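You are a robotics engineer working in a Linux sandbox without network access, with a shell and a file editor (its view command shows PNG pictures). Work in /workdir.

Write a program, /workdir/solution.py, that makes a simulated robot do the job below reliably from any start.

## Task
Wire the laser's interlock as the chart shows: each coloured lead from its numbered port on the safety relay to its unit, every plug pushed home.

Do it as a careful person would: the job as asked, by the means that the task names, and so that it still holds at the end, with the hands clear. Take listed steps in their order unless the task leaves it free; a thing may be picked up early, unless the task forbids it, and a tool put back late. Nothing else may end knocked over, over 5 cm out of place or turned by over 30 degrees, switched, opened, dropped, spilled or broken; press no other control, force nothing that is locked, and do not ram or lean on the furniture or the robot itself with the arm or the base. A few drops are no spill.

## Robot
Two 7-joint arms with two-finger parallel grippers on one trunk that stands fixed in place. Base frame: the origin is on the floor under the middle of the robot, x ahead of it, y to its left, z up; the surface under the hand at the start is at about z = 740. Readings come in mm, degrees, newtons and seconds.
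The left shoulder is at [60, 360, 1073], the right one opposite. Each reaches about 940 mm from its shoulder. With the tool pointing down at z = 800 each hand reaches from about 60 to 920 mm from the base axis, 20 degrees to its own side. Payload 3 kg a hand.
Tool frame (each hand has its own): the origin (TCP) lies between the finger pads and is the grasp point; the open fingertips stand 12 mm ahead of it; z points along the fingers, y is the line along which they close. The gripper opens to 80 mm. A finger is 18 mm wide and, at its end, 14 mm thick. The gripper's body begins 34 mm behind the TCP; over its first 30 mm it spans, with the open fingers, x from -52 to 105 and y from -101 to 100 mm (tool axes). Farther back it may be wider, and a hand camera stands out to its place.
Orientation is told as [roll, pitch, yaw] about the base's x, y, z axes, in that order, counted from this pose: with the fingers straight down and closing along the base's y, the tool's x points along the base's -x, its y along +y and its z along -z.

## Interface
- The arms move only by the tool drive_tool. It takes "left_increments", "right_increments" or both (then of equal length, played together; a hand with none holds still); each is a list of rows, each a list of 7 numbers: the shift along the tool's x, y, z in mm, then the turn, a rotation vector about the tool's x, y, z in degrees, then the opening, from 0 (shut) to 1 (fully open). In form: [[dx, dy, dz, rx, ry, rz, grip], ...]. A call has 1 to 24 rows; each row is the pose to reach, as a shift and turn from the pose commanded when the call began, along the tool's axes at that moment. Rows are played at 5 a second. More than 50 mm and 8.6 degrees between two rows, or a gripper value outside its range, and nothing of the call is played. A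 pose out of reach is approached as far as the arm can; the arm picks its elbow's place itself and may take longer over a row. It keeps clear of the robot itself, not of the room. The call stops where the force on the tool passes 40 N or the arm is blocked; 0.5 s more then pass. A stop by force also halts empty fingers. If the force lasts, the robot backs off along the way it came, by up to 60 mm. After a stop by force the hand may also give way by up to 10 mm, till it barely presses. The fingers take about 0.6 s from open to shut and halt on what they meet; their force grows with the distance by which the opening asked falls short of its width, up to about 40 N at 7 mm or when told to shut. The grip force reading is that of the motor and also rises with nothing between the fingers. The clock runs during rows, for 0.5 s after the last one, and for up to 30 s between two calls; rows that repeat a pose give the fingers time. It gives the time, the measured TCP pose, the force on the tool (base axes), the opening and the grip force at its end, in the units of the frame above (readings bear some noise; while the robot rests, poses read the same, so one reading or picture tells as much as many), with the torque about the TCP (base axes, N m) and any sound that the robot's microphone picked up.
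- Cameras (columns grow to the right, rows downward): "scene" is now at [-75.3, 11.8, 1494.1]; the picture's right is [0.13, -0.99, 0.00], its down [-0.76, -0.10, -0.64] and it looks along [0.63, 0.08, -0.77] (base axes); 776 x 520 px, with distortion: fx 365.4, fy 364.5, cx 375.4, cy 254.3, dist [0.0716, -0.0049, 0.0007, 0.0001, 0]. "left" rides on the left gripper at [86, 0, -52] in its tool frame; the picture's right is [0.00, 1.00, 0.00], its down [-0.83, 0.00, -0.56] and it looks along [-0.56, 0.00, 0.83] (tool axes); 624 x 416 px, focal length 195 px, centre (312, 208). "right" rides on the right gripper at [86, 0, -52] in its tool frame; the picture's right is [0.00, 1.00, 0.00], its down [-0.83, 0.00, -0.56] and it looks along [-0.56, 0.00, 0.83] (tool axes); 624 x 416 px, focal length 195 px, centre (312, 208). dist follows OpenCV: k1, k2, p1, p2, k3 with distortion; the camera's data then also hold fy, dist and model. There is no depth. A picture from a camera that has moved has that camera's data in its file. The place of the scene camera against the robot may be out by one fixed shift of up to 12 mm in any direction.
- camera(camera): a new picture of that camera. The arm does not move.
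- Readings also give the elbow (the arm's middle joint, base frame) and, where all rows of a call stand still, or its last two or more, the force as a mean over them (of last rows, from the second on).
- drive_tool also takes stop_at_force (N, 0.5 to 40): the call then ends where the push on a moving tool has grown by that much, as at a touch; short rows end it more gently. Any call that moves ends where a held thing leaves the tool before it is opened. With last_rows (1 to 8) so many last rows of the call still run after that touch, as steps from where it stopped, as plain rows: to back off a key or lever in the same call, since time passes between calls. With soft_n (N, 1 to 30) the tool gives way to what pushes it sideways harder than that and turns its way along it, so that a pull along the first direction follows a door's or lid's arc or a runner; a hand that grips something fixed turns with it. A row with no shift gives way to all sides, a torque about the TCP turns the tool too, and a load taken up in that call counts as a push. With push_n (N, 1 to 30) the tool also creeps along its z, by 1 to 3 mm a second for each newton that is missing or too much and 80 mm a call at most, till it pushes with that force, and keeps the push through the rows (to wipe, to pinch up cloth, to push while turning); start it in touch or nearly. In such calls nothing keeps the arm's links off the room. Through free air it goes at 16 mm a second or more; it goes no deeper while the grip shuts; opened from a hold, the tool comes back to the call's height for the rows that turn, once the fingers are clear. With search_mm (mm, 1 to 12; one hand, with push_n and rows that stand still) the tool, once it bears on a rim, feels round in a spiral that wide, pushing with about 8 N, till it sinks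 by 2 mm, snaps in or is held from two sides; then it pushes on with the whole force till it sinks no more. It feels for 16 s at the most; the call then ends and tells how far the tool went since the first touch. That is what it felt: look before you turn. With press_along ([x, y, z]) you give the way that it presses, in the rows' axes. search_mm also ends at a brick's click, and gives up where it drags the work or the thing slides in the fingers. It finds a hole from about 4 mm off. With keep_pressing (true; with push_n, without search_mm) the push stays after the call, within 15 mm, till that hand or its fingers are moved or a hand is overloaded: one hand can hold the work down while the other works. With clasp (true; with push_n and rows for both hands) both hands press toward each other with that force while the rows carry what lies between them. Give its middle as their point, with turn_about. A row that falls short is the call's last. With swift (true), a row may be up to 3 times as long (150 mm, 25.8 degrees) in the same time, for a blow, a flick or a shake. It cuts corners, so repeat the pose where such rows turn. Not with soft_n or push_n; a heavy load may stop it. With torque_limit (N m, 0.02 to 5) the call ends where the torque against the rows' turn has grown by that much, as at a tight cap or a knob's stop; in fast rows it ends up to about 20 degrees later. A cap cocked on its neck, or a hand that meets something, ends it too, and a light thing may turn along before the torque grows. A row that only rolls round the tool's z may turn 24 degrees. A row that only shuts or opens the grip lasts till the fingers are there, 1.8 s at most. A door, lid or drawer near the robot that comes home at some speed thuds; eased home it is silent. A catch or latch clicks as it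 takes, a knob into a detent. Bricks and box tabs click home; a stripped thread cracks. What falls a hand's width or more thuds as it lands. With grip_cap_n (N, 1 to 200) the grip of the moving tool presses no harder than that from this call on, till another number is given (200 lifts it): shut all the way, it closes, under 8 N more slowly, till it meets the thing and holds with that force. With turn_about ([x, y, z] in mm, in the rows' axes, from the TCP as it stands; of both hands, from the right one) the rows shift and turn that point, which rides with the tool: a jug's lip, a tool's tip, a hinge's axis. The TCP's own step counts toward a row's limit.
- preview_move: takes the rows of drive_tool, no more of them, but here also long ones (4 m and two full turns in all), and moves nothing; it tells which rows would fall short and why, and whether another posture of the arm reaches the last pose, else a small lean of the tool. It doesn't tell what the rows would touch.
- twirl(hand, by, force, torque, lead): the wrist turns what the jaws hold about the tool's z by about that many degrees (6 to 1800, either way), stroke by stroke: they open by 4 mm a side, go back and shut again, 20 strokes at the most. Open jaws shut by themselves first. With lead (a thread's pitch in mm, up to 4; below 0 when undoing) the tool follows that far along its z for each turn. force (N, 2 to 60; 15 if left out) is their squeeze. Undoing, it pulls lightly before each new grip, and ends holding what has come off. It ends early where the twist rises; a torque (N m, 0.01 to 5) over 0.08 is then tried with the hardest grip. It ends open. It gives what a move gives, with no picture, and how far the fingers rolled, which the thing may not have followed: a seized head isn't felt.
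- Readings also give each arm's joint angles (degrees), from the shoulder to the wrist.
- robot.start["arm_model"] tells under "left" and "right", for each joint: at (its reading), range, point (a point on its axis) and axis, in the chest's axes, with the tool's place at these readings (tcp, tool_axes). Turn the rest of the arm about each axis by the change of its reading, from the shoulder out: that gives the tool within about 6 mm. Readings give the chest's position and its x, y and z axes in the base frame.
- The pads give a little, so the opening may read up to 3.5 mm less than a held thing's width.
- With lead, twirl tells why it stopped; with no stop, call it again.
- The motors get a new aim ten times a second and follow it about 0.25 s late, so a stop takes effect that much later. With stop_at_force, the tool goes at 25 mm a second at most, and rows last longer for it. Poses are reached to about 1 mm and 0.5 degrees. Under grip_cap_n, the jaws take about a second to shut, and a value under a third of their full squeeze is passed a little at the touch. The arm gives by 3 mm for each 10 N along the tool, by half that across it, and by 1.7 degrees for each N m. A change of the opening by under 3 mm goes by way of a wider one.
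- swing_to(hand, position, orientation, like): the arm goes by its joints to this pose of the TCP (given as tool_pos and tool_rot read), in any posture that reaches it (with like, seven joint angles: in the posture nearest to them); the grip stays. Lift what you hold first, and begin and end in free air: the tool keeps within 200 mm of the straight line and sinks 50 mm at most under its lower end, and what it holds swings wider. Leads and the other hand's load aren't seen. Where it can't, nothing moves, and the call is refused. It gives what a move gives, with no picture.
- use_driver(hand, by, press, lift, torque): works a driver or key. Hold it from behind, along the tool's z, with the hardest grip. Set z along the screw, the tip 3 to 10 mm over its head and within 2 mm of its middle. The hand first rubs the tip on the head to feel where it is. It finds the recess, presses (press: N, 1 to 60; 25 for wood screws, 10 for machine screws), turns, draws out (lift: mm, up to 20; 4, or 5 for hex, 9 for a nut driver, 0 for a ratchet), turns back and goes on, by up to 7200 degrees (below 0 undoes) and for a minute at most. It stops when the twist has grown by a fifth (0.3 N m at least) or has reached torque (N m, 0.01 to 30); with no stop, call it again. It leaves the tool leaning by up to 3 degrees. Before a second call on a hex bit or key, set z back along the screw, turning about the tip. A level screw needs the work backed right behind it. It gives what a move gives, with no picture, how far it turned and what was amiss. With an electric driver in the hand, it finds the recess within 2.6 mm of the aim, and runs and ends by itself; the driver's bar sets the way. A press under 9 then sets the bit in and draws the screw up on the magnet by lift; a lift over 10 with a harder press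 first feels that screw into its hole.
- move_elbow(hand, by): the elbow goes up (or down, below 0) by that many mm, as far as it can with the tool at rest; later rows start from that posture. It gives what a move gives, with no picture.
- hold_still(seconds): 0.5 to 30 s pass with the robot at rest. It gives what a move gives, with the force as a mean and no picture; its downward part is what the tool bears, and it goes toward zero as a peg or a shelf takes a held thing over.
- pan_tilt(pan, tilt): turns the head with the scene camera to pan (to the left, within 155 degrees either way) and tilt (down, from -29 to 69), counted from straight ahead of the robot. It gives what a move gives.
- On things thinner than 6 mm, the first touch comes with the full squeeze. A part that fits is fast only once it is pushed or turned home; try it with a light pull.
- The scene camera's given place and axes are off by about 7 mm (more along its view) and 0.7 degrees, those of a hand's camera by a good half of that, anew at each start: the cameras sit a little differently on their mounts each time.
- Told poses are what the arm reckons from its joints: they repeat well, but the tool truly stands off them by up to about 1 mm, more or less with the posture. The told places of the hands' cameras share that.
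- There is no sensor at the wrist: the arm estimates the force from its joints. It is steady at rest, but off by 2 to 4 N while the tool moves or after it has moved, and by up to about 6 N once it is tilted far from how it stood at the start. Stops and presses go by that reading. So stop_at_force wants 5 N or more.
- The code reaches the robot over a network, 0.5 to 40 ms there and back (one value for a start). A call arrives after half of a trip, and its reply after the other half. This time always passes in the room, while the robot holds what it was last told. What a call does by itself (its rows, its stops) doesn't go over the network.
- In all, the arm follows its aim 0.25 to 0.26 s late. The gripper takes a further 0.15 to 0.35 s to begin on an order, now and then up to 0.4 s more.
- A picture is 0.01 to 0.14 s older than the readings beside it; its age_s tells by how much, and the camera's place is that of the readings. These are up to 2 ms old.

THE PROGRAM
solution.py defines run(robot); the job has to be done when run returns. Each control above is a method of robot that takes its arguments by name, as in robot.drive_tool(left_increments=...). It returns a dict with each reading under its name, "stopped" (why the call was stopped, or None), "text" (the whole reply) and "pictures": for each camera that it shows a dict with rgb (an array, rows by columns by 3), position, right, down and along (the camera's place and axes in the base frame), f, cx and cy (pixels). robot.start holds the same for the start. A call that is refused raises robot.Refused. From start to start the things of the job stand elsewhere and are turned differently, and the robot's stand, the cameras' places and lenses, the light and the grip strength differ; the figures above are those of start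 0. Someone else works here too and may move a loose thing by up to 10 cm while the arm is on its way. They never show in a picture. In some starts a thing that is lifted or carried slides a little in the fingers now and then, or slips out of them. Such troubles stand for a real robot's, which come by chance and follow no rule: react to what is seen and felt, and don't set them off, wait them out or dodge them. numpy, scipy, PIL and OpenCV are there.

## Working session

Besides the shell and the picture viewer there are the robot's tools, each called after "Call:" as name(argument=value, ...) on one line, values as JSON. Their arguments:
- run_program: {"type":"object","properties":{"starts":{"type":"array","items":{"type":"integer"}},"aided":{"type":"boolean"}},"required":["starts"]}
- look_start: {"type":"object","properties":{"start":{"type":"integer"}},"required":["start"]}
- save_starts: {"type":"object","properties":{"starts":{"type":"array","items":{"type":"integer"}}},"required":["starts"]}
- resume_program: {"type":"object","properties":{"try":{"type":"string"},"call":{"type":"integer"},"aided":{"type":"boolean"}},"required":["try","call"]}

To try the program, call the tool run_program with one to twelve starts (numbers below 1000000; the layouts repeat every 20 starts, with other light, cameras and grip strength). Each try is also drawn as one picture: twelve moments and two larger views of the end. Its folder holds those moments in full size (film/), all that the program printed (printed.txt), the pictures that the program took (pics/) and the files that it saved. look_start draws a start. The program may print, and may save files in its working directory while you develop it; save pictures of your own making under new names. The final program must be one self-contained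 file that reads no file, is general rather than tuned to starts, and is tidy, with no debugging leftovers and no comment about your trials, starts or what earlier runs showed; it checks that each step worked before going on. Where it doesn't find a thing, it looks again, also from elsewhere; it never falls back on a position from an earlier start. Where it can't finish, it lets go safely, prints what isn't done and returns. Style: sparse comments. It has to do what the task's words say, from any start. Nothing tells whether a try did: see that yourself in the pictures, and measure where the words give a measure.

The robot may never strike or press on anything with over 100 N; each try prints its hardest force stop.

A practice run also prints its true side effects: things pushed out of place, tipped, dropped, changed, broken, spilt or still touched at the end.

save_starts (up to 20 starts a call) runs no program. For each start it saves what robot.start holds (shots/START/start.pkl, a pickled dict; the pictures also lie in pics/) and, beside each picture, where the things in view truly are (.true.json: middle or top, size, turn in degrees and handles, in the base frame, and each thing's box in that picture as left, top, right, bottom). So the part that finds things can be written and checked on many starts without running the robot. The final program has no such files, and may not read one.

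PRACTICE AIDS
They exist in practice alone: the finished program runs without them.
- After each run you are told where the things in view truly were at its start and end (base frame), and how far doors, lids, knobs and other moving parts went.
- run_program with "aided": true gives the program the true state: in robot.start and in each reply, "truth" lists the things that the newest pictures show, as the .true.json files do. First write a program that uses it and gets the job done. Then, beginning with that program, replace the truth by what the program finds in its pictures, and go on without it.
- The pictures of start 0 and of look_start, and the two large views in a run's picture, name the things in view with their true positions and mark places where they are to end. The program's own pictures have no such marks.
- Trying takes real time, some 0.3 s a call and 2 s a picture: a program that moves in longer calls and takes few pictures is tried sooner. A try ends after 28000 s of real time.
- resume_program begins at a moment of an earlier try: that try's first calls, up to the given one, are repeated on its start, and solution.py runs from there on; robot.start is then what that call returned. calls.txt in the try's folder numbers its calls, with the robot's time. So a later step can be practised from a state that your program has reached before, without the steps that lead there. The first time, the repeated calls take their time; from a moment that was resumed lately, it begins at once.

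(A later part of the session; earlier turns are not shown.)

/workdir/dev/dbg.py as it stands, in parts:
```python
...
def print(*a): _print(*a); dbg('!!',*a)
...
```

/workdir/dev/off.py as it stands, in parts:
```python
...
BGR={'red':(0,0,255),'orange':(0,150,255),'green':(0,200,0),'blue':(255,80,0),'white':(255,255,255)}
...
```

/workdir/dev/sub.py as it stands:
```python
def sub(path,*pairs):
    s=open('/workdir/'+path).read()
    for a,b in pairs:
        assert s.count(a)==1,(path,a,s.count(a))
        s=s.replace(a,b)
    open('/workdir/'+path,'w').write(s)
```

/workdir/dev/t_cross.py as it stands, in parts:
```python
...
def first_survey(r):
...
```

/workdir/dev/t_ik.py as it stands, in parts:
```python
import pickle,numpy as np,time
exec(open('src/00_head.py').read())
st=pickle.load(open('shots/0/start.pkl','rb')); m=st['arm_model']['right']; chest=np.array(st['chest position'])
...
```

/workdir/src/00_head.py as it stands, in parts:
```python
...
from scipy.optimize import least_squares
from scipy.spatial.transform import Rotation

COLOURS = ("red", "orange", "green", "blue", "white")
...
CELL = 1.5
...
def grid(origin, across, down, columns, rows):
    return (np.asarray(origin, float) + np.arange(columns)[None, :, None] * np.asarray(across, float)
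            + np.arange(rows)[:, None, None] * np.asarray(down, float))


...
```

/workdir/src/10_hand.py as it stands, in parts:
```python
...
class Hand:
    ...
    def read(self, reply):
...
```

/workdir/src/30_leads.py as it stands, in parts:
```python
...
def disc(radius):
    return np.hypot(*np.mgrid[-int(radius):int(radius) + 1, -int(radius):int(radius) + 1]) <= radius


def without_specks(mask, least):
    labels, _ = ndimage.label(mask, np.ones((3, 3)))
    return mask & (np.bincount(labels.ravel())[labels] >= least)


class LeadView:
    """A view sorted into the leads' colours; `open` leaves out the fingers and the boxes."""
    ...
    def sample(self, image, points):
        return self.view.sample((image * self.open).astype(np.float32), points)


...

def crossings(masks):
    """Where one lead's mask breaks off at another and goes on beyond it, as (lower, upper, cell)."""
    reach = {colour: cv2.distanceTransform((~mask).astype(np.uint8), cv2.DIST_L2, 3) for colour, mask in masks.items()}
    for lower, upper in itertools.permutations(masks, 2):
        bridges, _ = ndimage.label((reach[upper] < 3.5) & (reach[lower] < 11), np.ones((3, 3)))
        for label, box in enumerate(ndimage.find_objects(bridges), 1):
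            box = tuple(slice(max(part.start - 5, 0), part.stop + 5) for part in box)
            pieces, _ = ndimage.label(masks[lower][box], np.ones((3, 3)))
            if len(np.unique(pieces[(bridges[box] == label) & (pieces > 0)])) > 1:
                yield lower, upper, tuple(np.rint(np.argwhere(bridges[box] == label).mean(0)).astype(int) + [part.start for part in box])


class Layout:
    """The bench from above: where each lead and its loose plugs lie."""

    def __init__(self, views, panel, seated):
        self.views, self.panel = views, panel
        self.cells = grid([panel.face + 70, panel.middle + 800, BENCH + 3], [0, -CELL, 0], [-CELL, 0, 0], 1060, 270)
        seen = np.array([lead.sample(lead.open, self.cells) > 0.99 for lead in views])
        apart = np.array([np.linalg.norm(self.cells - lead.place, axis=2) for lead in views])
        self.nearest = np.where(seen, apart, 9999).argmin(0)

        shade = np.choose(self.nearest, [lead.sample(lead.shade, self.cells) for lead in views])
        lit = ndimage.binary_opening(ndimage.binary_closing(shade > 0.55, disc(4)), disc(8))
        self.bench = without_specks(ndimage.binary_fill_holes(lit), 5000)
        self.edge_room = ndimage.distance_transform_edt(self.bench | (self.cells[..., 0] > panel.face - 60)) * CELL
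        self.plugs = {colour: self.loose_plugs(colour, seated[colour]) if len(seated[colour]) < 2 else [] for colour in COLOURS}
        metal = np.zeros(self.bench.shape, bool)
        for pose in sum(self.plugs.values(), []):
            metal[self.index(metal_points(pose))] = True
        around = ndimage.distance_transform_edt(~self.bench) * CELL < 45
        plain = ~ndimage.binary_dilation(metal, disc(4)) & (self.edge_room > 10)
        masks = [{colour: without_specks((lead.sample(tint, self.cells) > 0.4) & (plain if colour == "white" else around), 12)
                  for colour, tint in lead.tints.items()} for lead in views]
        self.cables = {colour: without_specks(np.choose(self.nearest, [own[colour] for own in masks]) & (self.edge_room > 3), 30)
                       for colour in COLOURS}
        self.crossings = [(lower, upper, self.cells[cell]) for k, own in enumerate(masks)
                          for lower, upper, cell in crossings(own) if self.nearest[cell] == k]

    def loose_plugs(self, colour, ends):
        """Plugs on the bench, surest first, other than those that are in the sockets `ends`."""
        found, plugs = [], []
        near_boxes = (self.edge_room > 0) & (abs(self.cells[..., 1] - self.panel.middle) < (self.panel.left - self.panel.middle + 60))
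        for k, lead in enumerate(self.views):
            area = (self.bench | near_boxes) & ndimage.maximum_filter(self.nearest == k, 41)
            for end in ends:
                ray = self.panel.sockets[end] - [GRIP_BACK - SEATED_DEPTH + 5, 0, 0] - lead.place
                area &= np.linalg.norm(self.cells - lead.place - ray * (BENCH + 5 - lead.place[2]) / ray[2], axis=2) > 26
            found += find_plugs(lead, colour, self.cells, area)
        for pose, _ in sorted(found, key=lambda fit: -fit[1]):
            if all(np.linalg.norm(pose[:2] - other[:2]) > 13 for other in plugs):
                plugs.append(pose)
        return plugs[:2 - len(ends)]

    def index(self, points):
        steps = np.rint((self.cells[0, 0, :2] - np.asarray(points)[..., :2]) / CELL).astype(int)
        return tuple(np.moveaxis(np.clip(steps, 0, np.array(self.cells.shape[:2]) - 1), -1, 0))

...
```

View /workdir/tmp/a.png

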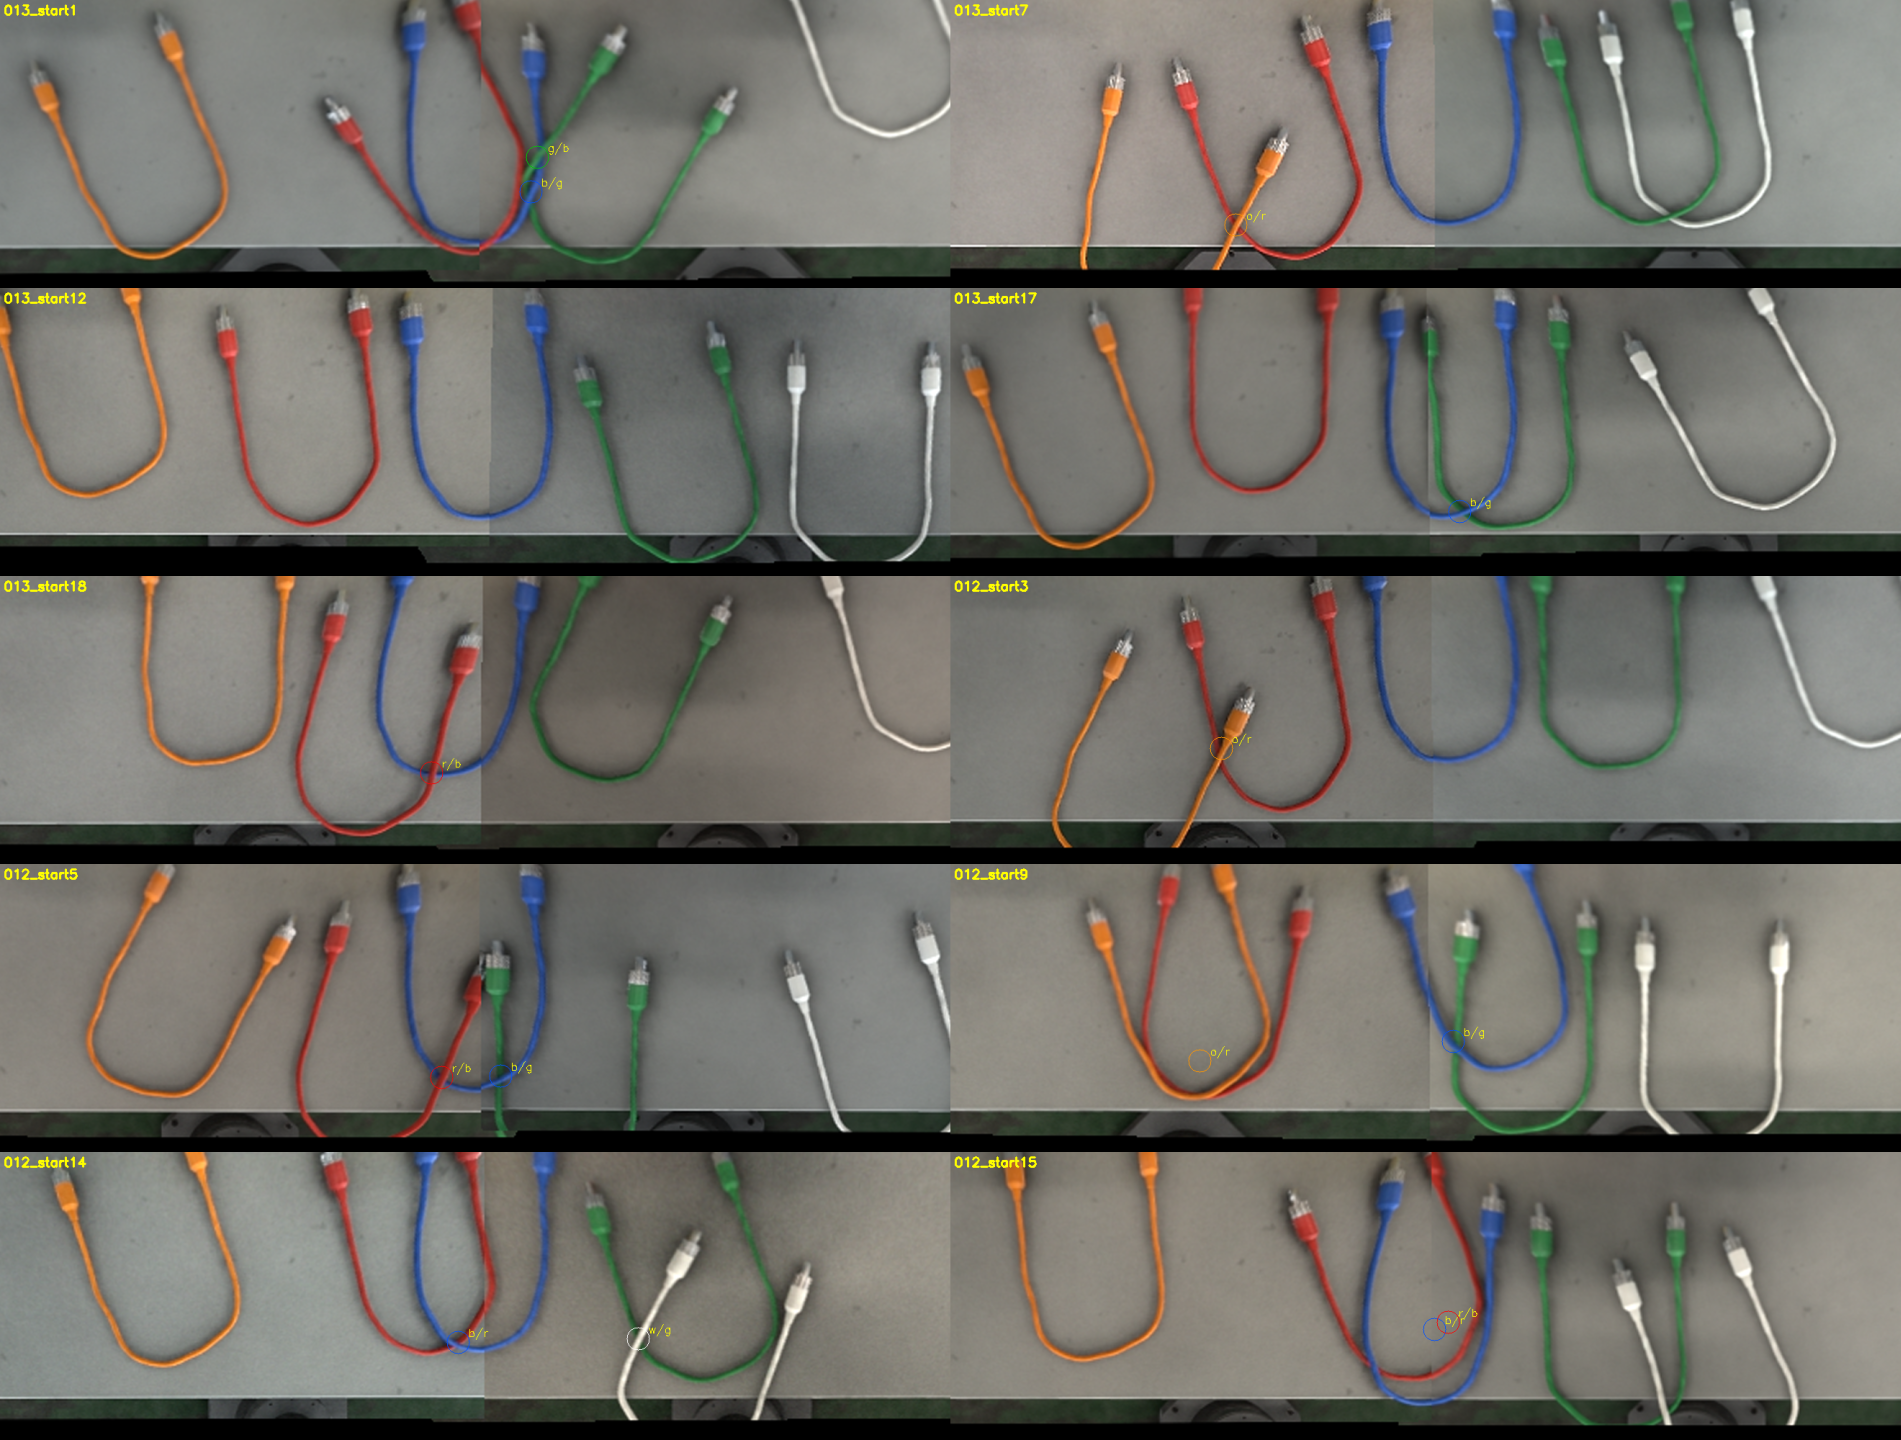

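```bash
cd /workdir && cat > tmp/cm.py <<'E'
src=open('/workdir/dev/t_cross.py').read(); exec(src[:src.index('out=[]')])
out=[]
for r,(x,y),k in (('013_start1',(-270,-60),1),('013_start1',(-270,-60),0),('013_start7',(-255,-255),1),('012_start15',(-230,-60),1),('012_start15',(-290,-270),1)):
    V,P=first_survey(r); L=LeadView(V[k],P); cells=grid([P.face+x+60,P.sockets[3][1]+y+60,743],[0,-1.5,0],[-1.5,0,0],80,80)
    im=V[k].sample(V[k].rgb,cells)[...,::-1]*1.3; m=im*0
    for c in COLOURS: m+=L.sample(L.tints[c],cells)[...,None]*BGR[c]
    b=im*0
    for c in COLOURS: b+=(L.sample(L.tints[c],cells)>0.4)[...,None]*np.array(BGR[c])*.7
    out.append(np.clip(np.vstack([im,m,b]),0,255).astype(np.uint8))
cv2.imwrite('tmp/a.png',cv2.resize(np.hstack(out),None,fx=3.5,fy=3.5,interpolation=cv2.INTER_NEAREST))
E
python3 tmp/cm.py
```

```text
(no output)
```

View /workdir/tmp/a.png

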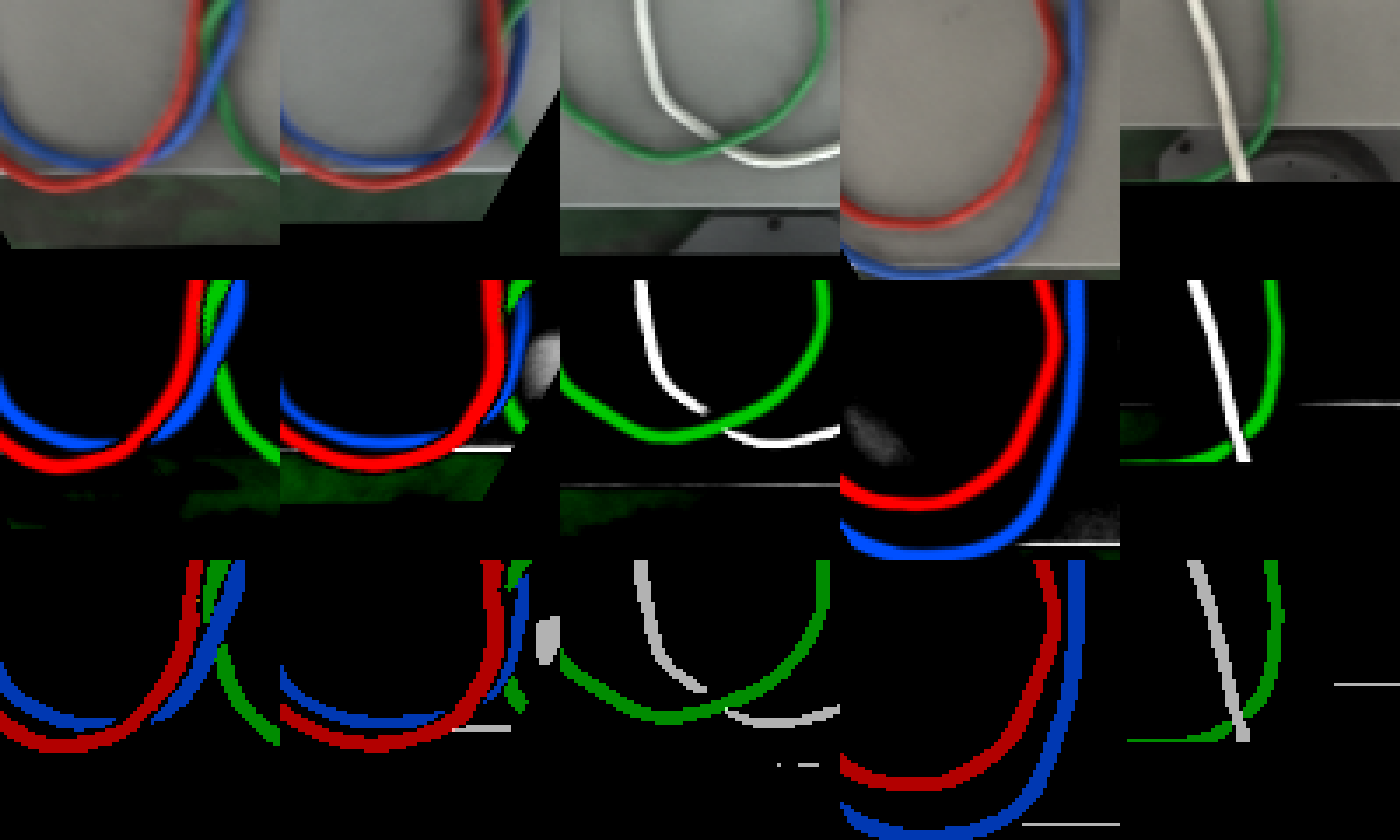

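```bash
cd /workdir && python3 - <<'E'
exec(open('dev/sub.py').read())
s=open('src/30_leads.py').read()
a=s.index("def crossings("); b=s.index("class Layout:")
s=s[:a]+'''def crossings(masks):
    """Where one lead's mask breaks off at another and goes on beyond it, as (lower, upper, cell)."""
    for lower, mask in masks.items():
        pieces = ndimage.value_indices(ndimage.label(mask, np.ones((3, 3)))[0], ignore_value=0).values()
        for one, other in itertools.combinations([np.transpose(piece) for piece in pieces], 2):
            apart, nearest = KDTree(one).query(other)
            gap = np.rint(np.linspace(one[nearest[apart.argmin()]], other[apart.argmin()], 21)).astype(int)
            if apart.min() * CELL < 65:
                yield from ((lower, upper, tuple(gap[10])) for upper in masks
                            if upper != lower and masks[upper][tuple(gap.T)].mean() > 0.2)


'''+s[b:]
s=s.replace('''        plain = ~ndimage.binary_dilation(metal, disc(4)) & (self.edge_room > 10)
        masks = [{colour: without_specks((lead.sample(tint, self.cells) > 0.4) & (plain if colour == "white" else around), 12)
                  for colour, tint in lead.tints.items()} for lead in views]
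''','''        masks = [{colour: without_specks((lead.sample(tint, self.cells) > 0.4) & around, 12) for colour, tint in lead.tints.items()}
                 for lead in views]
        for own in masks:
            own["white"] = without_specks(ndimage.binary_opening(own["white"], np.ones((2, 2))) & ~ndimage.binary_dilation(metal, disc(4)), 20)
''').replace("& (self.edge_room > 3), 30)","& (self.edge_room > 10), 30)").replace("if self.nearest[cell] == k]","if ndimage.maximum_filter(self.nearest == k, 25)[cell]]")
s=s.replace('''        self.nearest = np.where(seen, apart, 9999).argmin(0)
''','''        self.nearest = np.where(seen, apart, 9999).argmin(0)
        self.zones = [ndimage.maximum_filter(self.nearest == k, 41) for k in range(len(views))]
''').replace("ndimage.maximum_filter(self.nearest == k, 25)[cell]","self.zones[k][cell]").replace("""        for k, lead in enumerate(self.views):
            area = (self.bench | near_boxes) & ndimage.maximum_filter(self.nearest == k, 41)
""","""        for lead, zone in zip(self.views, self.zones):
            area = (self.bench | near_boxes) & zone
""")
open('src/30_leads.py','w').write(s)
sub('src/00_head.py',("from scipy.spatial.transform","from scipy.spatial import KDTree\nfrom scipy.spatial.transform"))
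E
python3 -c "import scipy;print(scipy.__version__)"; python3 dev/t_cross.py 013_start1 013_start7 013_start12 013_start17 013_start18 012_start3 012_start5 012_start9 012_start14 012_start15 013_start6 012_start1 012_start7 011_start0 011_start8 011_start11 011_start13 010_start2 010_start8
```

```text
1.16.1
013_start1 1.64 ['b/g', 'r/b', 'g/b']
013_start7 1.07 ['o/r', 'g/w']
013_start12 1.1 []
013_start17 1.41 ['b/g']
013_start18 1.39 ['r/b']
012_start3 1.28 ['o/r']
012_start5 1.39 ['b/g', 'b/g', 'r/b', 'r/w']
012_start9 1.68 ['b/g', 'o/r', 'b/g']
012_start14 1.33 ['b/r', 'b/r', 'w/g']
012_start15 1.86 ['b/r', 'w/g']
013_start6 1.7 ['o/r', 'b/g', 'g/w', 'o/w', 'b/g']
012_start1 1.89 ['r/b', 'b/g', 'r/b', 'g/b']
012_start7 0.97 ['o/r', 'g/w']
011_start0 1.14 ['o/r', 'g/b', 'g/w']
011_start8 1.52 ['g/b']
011_start11 1.39 ['g/b']
011_start13 1.32 ['o/r']Traceback (most recent call last):
  File "/workdir/dev/t_cross.py", line 14, in <module>
    V,P=first_survey(r); t=time.process_time(); lay=Layout([LeadView(v,P) for v in V],P,{c:set() for c in COLOURS}); t=time.process_time()-t
        ~~~~~~~~~~~~^^^
  File "/workdir/dev/t_cross.py", line 4, in first_survey
    t=open(f'/workdir/runs/{r}/dbg.txt').read(); m=re.search(r'PANEL (\S+) (\S+) \[(.*?)\] \[(.*?)\]',t); P=mkpanel(float(m[1]),float(m[2]))
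                                                                                                                          ~^^^
TypeError: 'NoneType' object is not subscriptable
```

```bash
cd /workdir; ls; ls dev src; wc -l src/*.py dev/*.py; cat src/00_head.py src/10_hand.py
```

```text
__pycache__
dev
pics
runs
shots
solution.py
src
start0
tmp
dev:
base0.py
build.sh
common.py
dbg.py
exp1.py
exp2.py
exp3.py
exp4.py
exp5.py
geo.py
mont.py
mosaic.py
off.py
sub.py
t_arm.py
t_ba.py
t_cal.py
t_cal2.py
t_chart.py
t_cross.py
t_fit.py
t_held.py
t_ik.py
t_lay.py
t_plan.py
t_ring.py
t_take.py
t_white.py

src:
00_head.py
10_hand.py
20_panel.py
25_chart.py
30_leads.py
40_plan.py
50_job.py
   104 src/00_head.py
   189 src/10_hand.py
   118 src/20_panel.py
    71 src/25_chart.py
   238 src/30_leads.py
   224 src/40_plan.py
   345 src/50_job.py
    28 dev/base0.py
    22 dev/common.py
    81 dev/dbg.py
    64 dev/exp1.py
    41 dev/exp2.py
    15 dev/exp3.py
    25 dev/exp4.py
    25 dev/exp5.py
    16 dev/geo.py
    13 dev/mont.py
    11 dev/mosaic.py
    30 dev/off.py
     6 dev/sub.py
    10 dev/t_arm.py
    34 dev/t_ba.py
    16 dev/t_cal.py
    18 dev/t_cal2.py
    18 dev/t_chart.py
    20 dev/t_cross.py
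    14 dev/t_fit.py
    26 dev/t_held.py
    28 dev/t_ik.py
    26 dev/t_lay.py
    64 dev/t_plan.py
    42 dev/t_ring.py
    18 dev/t_take.py
    18 dev/t_white.py
  2018 total
"""Wires the laser's interlock: reads the chart, finds sockets and plugs, seats each plug."""
import contextlib
import functools
import itertools
from collections import Counter, namedtuple

import cv2
import numpy as np
from scipy import ndimage
from scipy.optimize import least_squares
from scipy.spatial import KDTree
from scipy.spatial.transform import Rotation

COLOURS = ("red", "orange", "green", "blue", "white")
HUES = {"red": (-5, 19, 1.1), "orange": (28, 14, 1.3), "green": (143, 32, 0.55), "blue": (224, 25, 1.0)}
BENCH = 740.0
SOCKET_HEIGHT = 40.0
PORT_PITCH = 37.0
LABEL_HEIGHT = 24.0
ROW_PITCH, LABEL_SCALE = 0.245, 0.013
BODY_RADIUS = 7.3
GRIP_BACK = 33.5
PLUG_STEPS = ((24.2, 42.5, BODY_RADIUS), (42.0, 44.5, 6.3), (44.0, 46.5, 5.1), (46.0, 60.0, 3.7))
SAFE_HEIGHT = BENCH + 210
STRAIGHT_ELBOW = 27.0
FULL_STRETCH = 708.0
GRIP_PITCH = -25.0
GRIP_HEIGHT = 9.0
SEATED_DEPTH = 12.0
CELL = 1.5
GLINT_WEIGHT = 0.35
LEVEL = (0.0, GRIP_PITCH, 0.0)
LOOP_DEPTH = 190.0
PARK, UNDER, COVER, FINISH = 6.0, 8.0, 1.5, 40.0
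UP = np.array([0.0, 0.0, 1.0])
HAND_OUTLINE = np.array([(ahead, side * left) for side in (1, -1) for ahead, left in
                         ((33, 0), (33, 30), (15, 66), (-3, 103), (-36, 103), (-70, 103), (-120, 20))])
CALIBRATION = ((-200, 0, 260, (0, 0, 0)), (-110, 0, 180, (0, 0, 0)), (-80, -70, 120, (0, -25, 35)),
               (-70, 0, 130, (0, -45, 0)), (-80, 70, 120, (0, -25, -35)))
CHART_STATIONS = ((-10, -40, 350, -38), (-35, -40, 290, -45), (10, 70, 400, -30), (10, -150, 400, -30))
SURVEYS = ((290, 105, 205, 12), (230, 60, 260, 8), (400, 140, 200, 12))
PROUD = 3.5
MOST_STEPS = 36
TOOL_DOWN = np.diag([-1.0, 1.0, -1.0])


class Trouble(Exception):
    pass


def orientation(roll, pitch, yaw):
    return Rotation.from_euler("xyz", [roll, pitch, yaw], degrees=True).as_matrix() @ TOOL_DOWN


def heading(yaw, rise=0.0):
    yaw, rise = np.radians([yaw, rise])
    return np.array([np.cos(yaw) * np.cos(rise), np.sin(yaw) * np.cos(rise), np.sin(rise)])


def wrap(angle):
    return (angle + 180.0) % 360.0 - 180.0


def grid(origin, across, down, columns, rows):
    return (np.asarray(origin, float) + np.arange(columns)[None, :, None] * np.asarray(across, float)
            + np.arange(rows)[:, None, None] * np.asarray(down, float))


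def chroma(rgb):
    """Strength and hue of the colours in a white-balanced picture."""
    red, green, blue = cv2.split(rgb)
    return cv2.cartToPolar(red - (green + blue) / 2, (green - blue) * 0.866, angleInDegrees=True)


class View:
    """A hand camera's picture; `mount` corrects its told place (mm) and axes (degrees)."""

    def __init__(self, picture, mount, fingertip):
        self.fingertip = fingertip
        self.rgb = picture["rgb"].astype(np.float32)
        self.grey = self.rgb.mean(2)
        self.f = picture["f"]
        self.centre = np.array([picture["cx"], picture["cy"]]) - 0.5
        self.told_place = np.array(picture["position"], float)
        u, _, vt = np.linalg.svd([picture["right"], picture["down"], picture["along"]])
        self.told_axes = u @ vt
        self.correct(mount)

    def correct(self, mount):
        self.place = self.told_place + mount[:3] @ self.told_axes
        self.axes = Rotation.from_rotvec(mount[3:], degrees=True).as_matrix() @ self.told_axes

    def project(self, points):
        seen = (points - self.place) @ self.axes.T
        return self.centre + self.f * seen[..., :2] / np.maximum(seen[..., 2:], 1e-3)

    def sample(self, image, points):
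        uv = np.clip(self.project(points), -9999, 9999).astype(np.float32)
        return cv2.remap(image, uv[..., 0], uv[..., 1], cv2.INTER_LINEAR)

    def rays(self):
        v, u = np.indices(self.grey.shape)
        rays = np.dstack([(u - self.centre[0]) / self.f, (v - self.centre[1]) / self.f, np.ones(u.shape)]) @ self.axes
        return (rays / np.linalg.norm(rays, axis=2, keepdims=True)).astype(np.float32)


def interpolate(start, stations, step):
    """Poses along straight lines through stations, each a place and a roll-pitch-yaw."""
    poses, (pos, angles) = [], (np.asarray(part, float) for part in start)
    for goal, turn in stations:
        goal, turn = np.asarray(goal, float), np.asarray(turn, float)
        count = int(max(np.linalg.norm(goal - pos) / step, np.linalg.norm(turn - angles) / 7.0)) + 1
        for share in np.arange(1, count + 1) / count:
            poses.append((pos + share * (goal - pos), orientation(*(angles + share * (turn - angles)))))
        pos, angles = goal, turn
    return poses


class Arm:
    """Kinematics for batches of postures, to foresee which one gets through a route best."""

    def __init__(self, start, side):
        model, chest = start["arm_model"][side], np.array(start["chest axes"], float)
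        self.points = start["chest position"] + model["point"] @ chest
        self.axes = model["axis"] @ chest / np.linalg.norm(model["axis"], axis=1, keepdims=True)
        self.tcp = start["chest position"] + model["tcp"] @ chest
        self.tool = (model["tool_axes"] @ chest).T
        self.zero = np.array(model["at"], float)
        self.low, self.high = np.array(model["range"], float).T
        self.low[3] = max(self.low[3], STRAIGHT_ELBOW)
        self.seeds = np.random.default_rng(0).uniform([-70, -30, -80, 60, -90, 20, -150], [90, 60, 80, 150, 90, 130, 70], (48, 7))

    def chain(self, joints):
        turns = Rotation.from_rotvec((self.axes * np.radians(joints - self.zero)[..., None]).reshape(-1, 3))
        turns = turns.as_matrix().reshape(-1, 7, 3, 3)
        rot, shift, axes, points = np.tile(np.eye(3), (len(joints), 1, 1)), 0.0, [], []
        for k, point in enumerate(self.points):
            axes.append(rot @ self.axes[k])
            points.append(rot @ point + shift)
            rot = rot @ turns[:, k]
            shift = points[-1] - rot @ point
        axes, points, pos = np.stack(axes, 1), np.stack(points, 1), rot @ self.tcp + shift
        return pos, rot @ self.tool, np.dstack([np.cross(axes, pos[:, None] - points) / 1000, axes]), points[:, 3]

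    def track(self, joints, pos, rot, rounds):
        for _ in range(rounds):
            now, turned, jacobian, elbow = self.chain(joints)
            error = np.c_[(pos - now) / 1000, Rotation.from_matrix(rot @ turned.transpose(0, 2, 1)).as_rotvec()]
            weights = np.linalg.solve(jacobian.transpose(0, 2, 1) @ jacobian + 1e-4 * np.eye(6), error[..., None])
            change = np.degrees(jacobian @ weights)[..., 0]
            change /= np.maximum(abs(change).max(1, keepdims=True) / 25.0, 1.0)
            joints = np.clip(joints + change, self.low, self.high)
        return joints, np.linalg.norm(error * [1000, 1000, 1000, 200, 200, 200], axis=1), elbow

    def strain(self, joints, poses):
        """For each posture, how badly the arm would fare along the poses; inf where it would fall short."""
        room, cramp, jump, miss, travel = 99.0, 0.0, 0.0, 0.0, 0.0
        for pos, rot in poses:
            after, error, elbow = self.track(joints, pos, rot, 3)
            room = np.minimum(room, np.minimum(after - self.low, self.high - after).min(1))
            inward = 260 - elbow[:, 1] * np.sign(self.points[0, 1])
            cramp, miss = np.maximum(cramp, np.maximum(BENCH + 260 - elbow[:, 2], inward)), np.maximum(miss, error)
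            jump, travel = np.maximum(jump, abs(after - joints).max(1)), travel + abs(after - joints).sum(1)
            joints = after
        cost = (np.maximum(24 - room, 0) / 8) ** 2 + (cramp / 50) ** 2
        cost += (np.maximum(jump - 15, 0) / 12) ** 2 + travel / len(poses) / 15
        return np.where((miss < 4) & (room > 3), cost, np.inf)

    def best_posture(self, stations):
        joints, error, _ = self.track(self.seeds, np.asarray(stations[0][0], float), orientation(*stations[0][1]), 22)
        if error.min() > 2:
            return np.inf, None
        joints = joints[error < 2]
        cost = self.strain(joints, interpolate(stations[0], stations, 50.0)) + np.sum(abs(joints[:, :3]) > 100, 1)
        return cost.min(), joints[cost.argmin()]

    def stretch(self, pos, angles):
        """How far the wrist would be from the shoulder."""
        axis = orientation(*angles)[:, 2]
        line = pos - 207.0 * axis - self.points[0]
        along = line @ axis
        return np.hypot(along, np.linalg.norm(line - along * axis) - 88.0)


class Hand:
    def __init__(self, robot, side):
        self.robot, self.side = robot, side
        self.arm = Arm(robot.start, side)
        self.rest = (np.array([400.0, 600.0 if side == "left" else -600.0, BENCH + 310]), (0, 0, 0))
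        self.mount = np.zeros(6)
        self.opening = 80.0
        self.snapped = False
        self.read(robot.start)

    def read(self, reply):
        self.reply = reply
        self.snapped |= "snap" in reply.get("text", "")
        self.angles = np.array(reply[self.side + "_tool_rot"], float)
        self.pos = np.array(reply[self.side + "_tool_pos"], float)
        self.rot = orientation(*self.angles)
        self.force = np.array(reply[self.side + "_contact_force"], float)
        self.gap = reply[self.side + "_finger_gap"]
        self.joints = np.array(reply[self.side + "_joint angles"], float)

    def play(self, poses, **options):
        """Plays up to 24 poses and returns why they were stopped, or None."""
        rows = [[*((pos - self.pos) @ self.rot), *Rotation.from_matrix(self.rot.T @ rot).as_rotvec(degrees=True),
                 self.opening / 80.0] for pos, rot in poses]
        try:
            self.read(self.robot.drive_tool(**{self.side + "_increments": np.array(rows).tolist()}, **options))
        except self.robot.Refused as refusal:
            raise Trouble(f"a move of the {self.side} hand was refused: {refusal}") from None
        return self.reply["stopped"]

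    def miss(self, pos, rot):
        return max(np.linalg.norm(self.pos - pos), 140 * Rotation.from_matrix(self.rot.T @ rot).magnitude())

    def trace(self, poses):
        for first in range(0, len(poses), 24):
            part = poses[first:first + 24]
            stopped = self.play(part)
            if not stopped and 5 < self.miss(*part[-1]) < 20:
                self.settle()
                stopped = self.play(part[-1:])
            if stopped or self.miss(*part[-1]) > 6:
                raise Trouble(f"the {self.side} hand did not get through: {stopped or 'it fell short'}")

    def follow(self, stations, step=40.0):
        self.trace(interpolate((self.pos, self.angles), stations, step))

    def move(self, pos, angles=None, step=40.0):
        self.follow([(pos, self.angles if angles is None else angles)], step)

    def glide(self, pos, rows):
        """Moves with a soft start and stop, so that a hanging lead does not swing."""
        legs = int(np.linalg.norm(pos - self.pos) / rows / 24.0) + 1
        time = np.arange(1, rows + 1) / rows
        for start, end in itertools.pairwise(np.linspace(self.pos, pos, legs + 1)):
            self.trace([(start + share * (end - start), self.rot) for share in time ** 3 * (10 - 15 * time + 6 * time ** 2)])

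    def feel(self, pos, angles, step, force):
        """Moves gently toward a pose; tells whether it met something."""
        return bool(self.play(interpolate((self.pos, self.angles), [(pos, angles)], step)[:24], stop_at_force=force))

    def set_fingers(self, opening):
        self.opening = opening
        self.play([(self.pos, self.rot)] * 4)

    def holds_plug(self):
        return self.opening == 0 and 11.5 < self.gap < 16

    def press(self, force, **options):
        self.play([(self.pos, self.rot)] * 7, push_n=force, press_along=self.rot[0].tolist(), **options)

    def settle(self):
        self.read(self.robot.hold_still(seconds=0.5))

    def look(self):
        self.settle()
        return View(self.robot.camera(camera=self.side)["pictures"][self.side], self.mount, self.pos + self.rot @ [12.0, 0.0, 15.0])

    def reaches(self, stations, spare=0):
        return all(self.arm.stretch(np.asarray(pos, float), angles) < FULL_STRETCH - spare for pos, angles in stations)

    def within_reach(self, stations):
        """The stations, shifted toward the hand's own side as far as it takes."""
        for shift in np.arange(0, 500, 20) * np.sign(self.rest[0][1]):
            moved = [(np.asarray(pos, float) + [0, shift, 0], angles) for pos, angles in stations]
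            if self.reaches(moved, 20):
                return moved
        return stations

    def begin(self, stations):
        """Goes to the first station, in free air, with a posture that suits the stations after it."""
        kept = self.arm.strain(self.joints[None], interpolate((self.pos, self.angles), stations, 50.0))[0]
        cost, joints = self.arm.best_posture(stations) if kept > 2.5 else (np.inf, None)
        if cost < kept - 1.0:
            clear = np.array([min(self.pos[0], stations[0][0][0]), self.pos[1], max(self.pos[2], stations[0][0][2])])
            if self.pos[0] - clear[0] > 30:
                self.move(clear)
            with contextlib.suppress(self.robot.Refused):
                self.read(self.robot.swing_to(hand=self.side, position=list(map(float, stations[0][0])),
                                              orientation=list(map(float, stations[0][1])), like=joints.tolist()))
        if np.linalg.norm(self.pos - stations[0][0]) > 3 or abs(self.angles - stations[0][1]).max() > 2:
            self.move(*stations[0], step=44.0)

    def rise(self):
        if self.pos[2] < SAFE_HEIGHT - 10:
            self.move([*self.pos[:2], SAFE_HEIGHT])

    def park(self):
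        self.rise()
        self.begin([self.rest])
```

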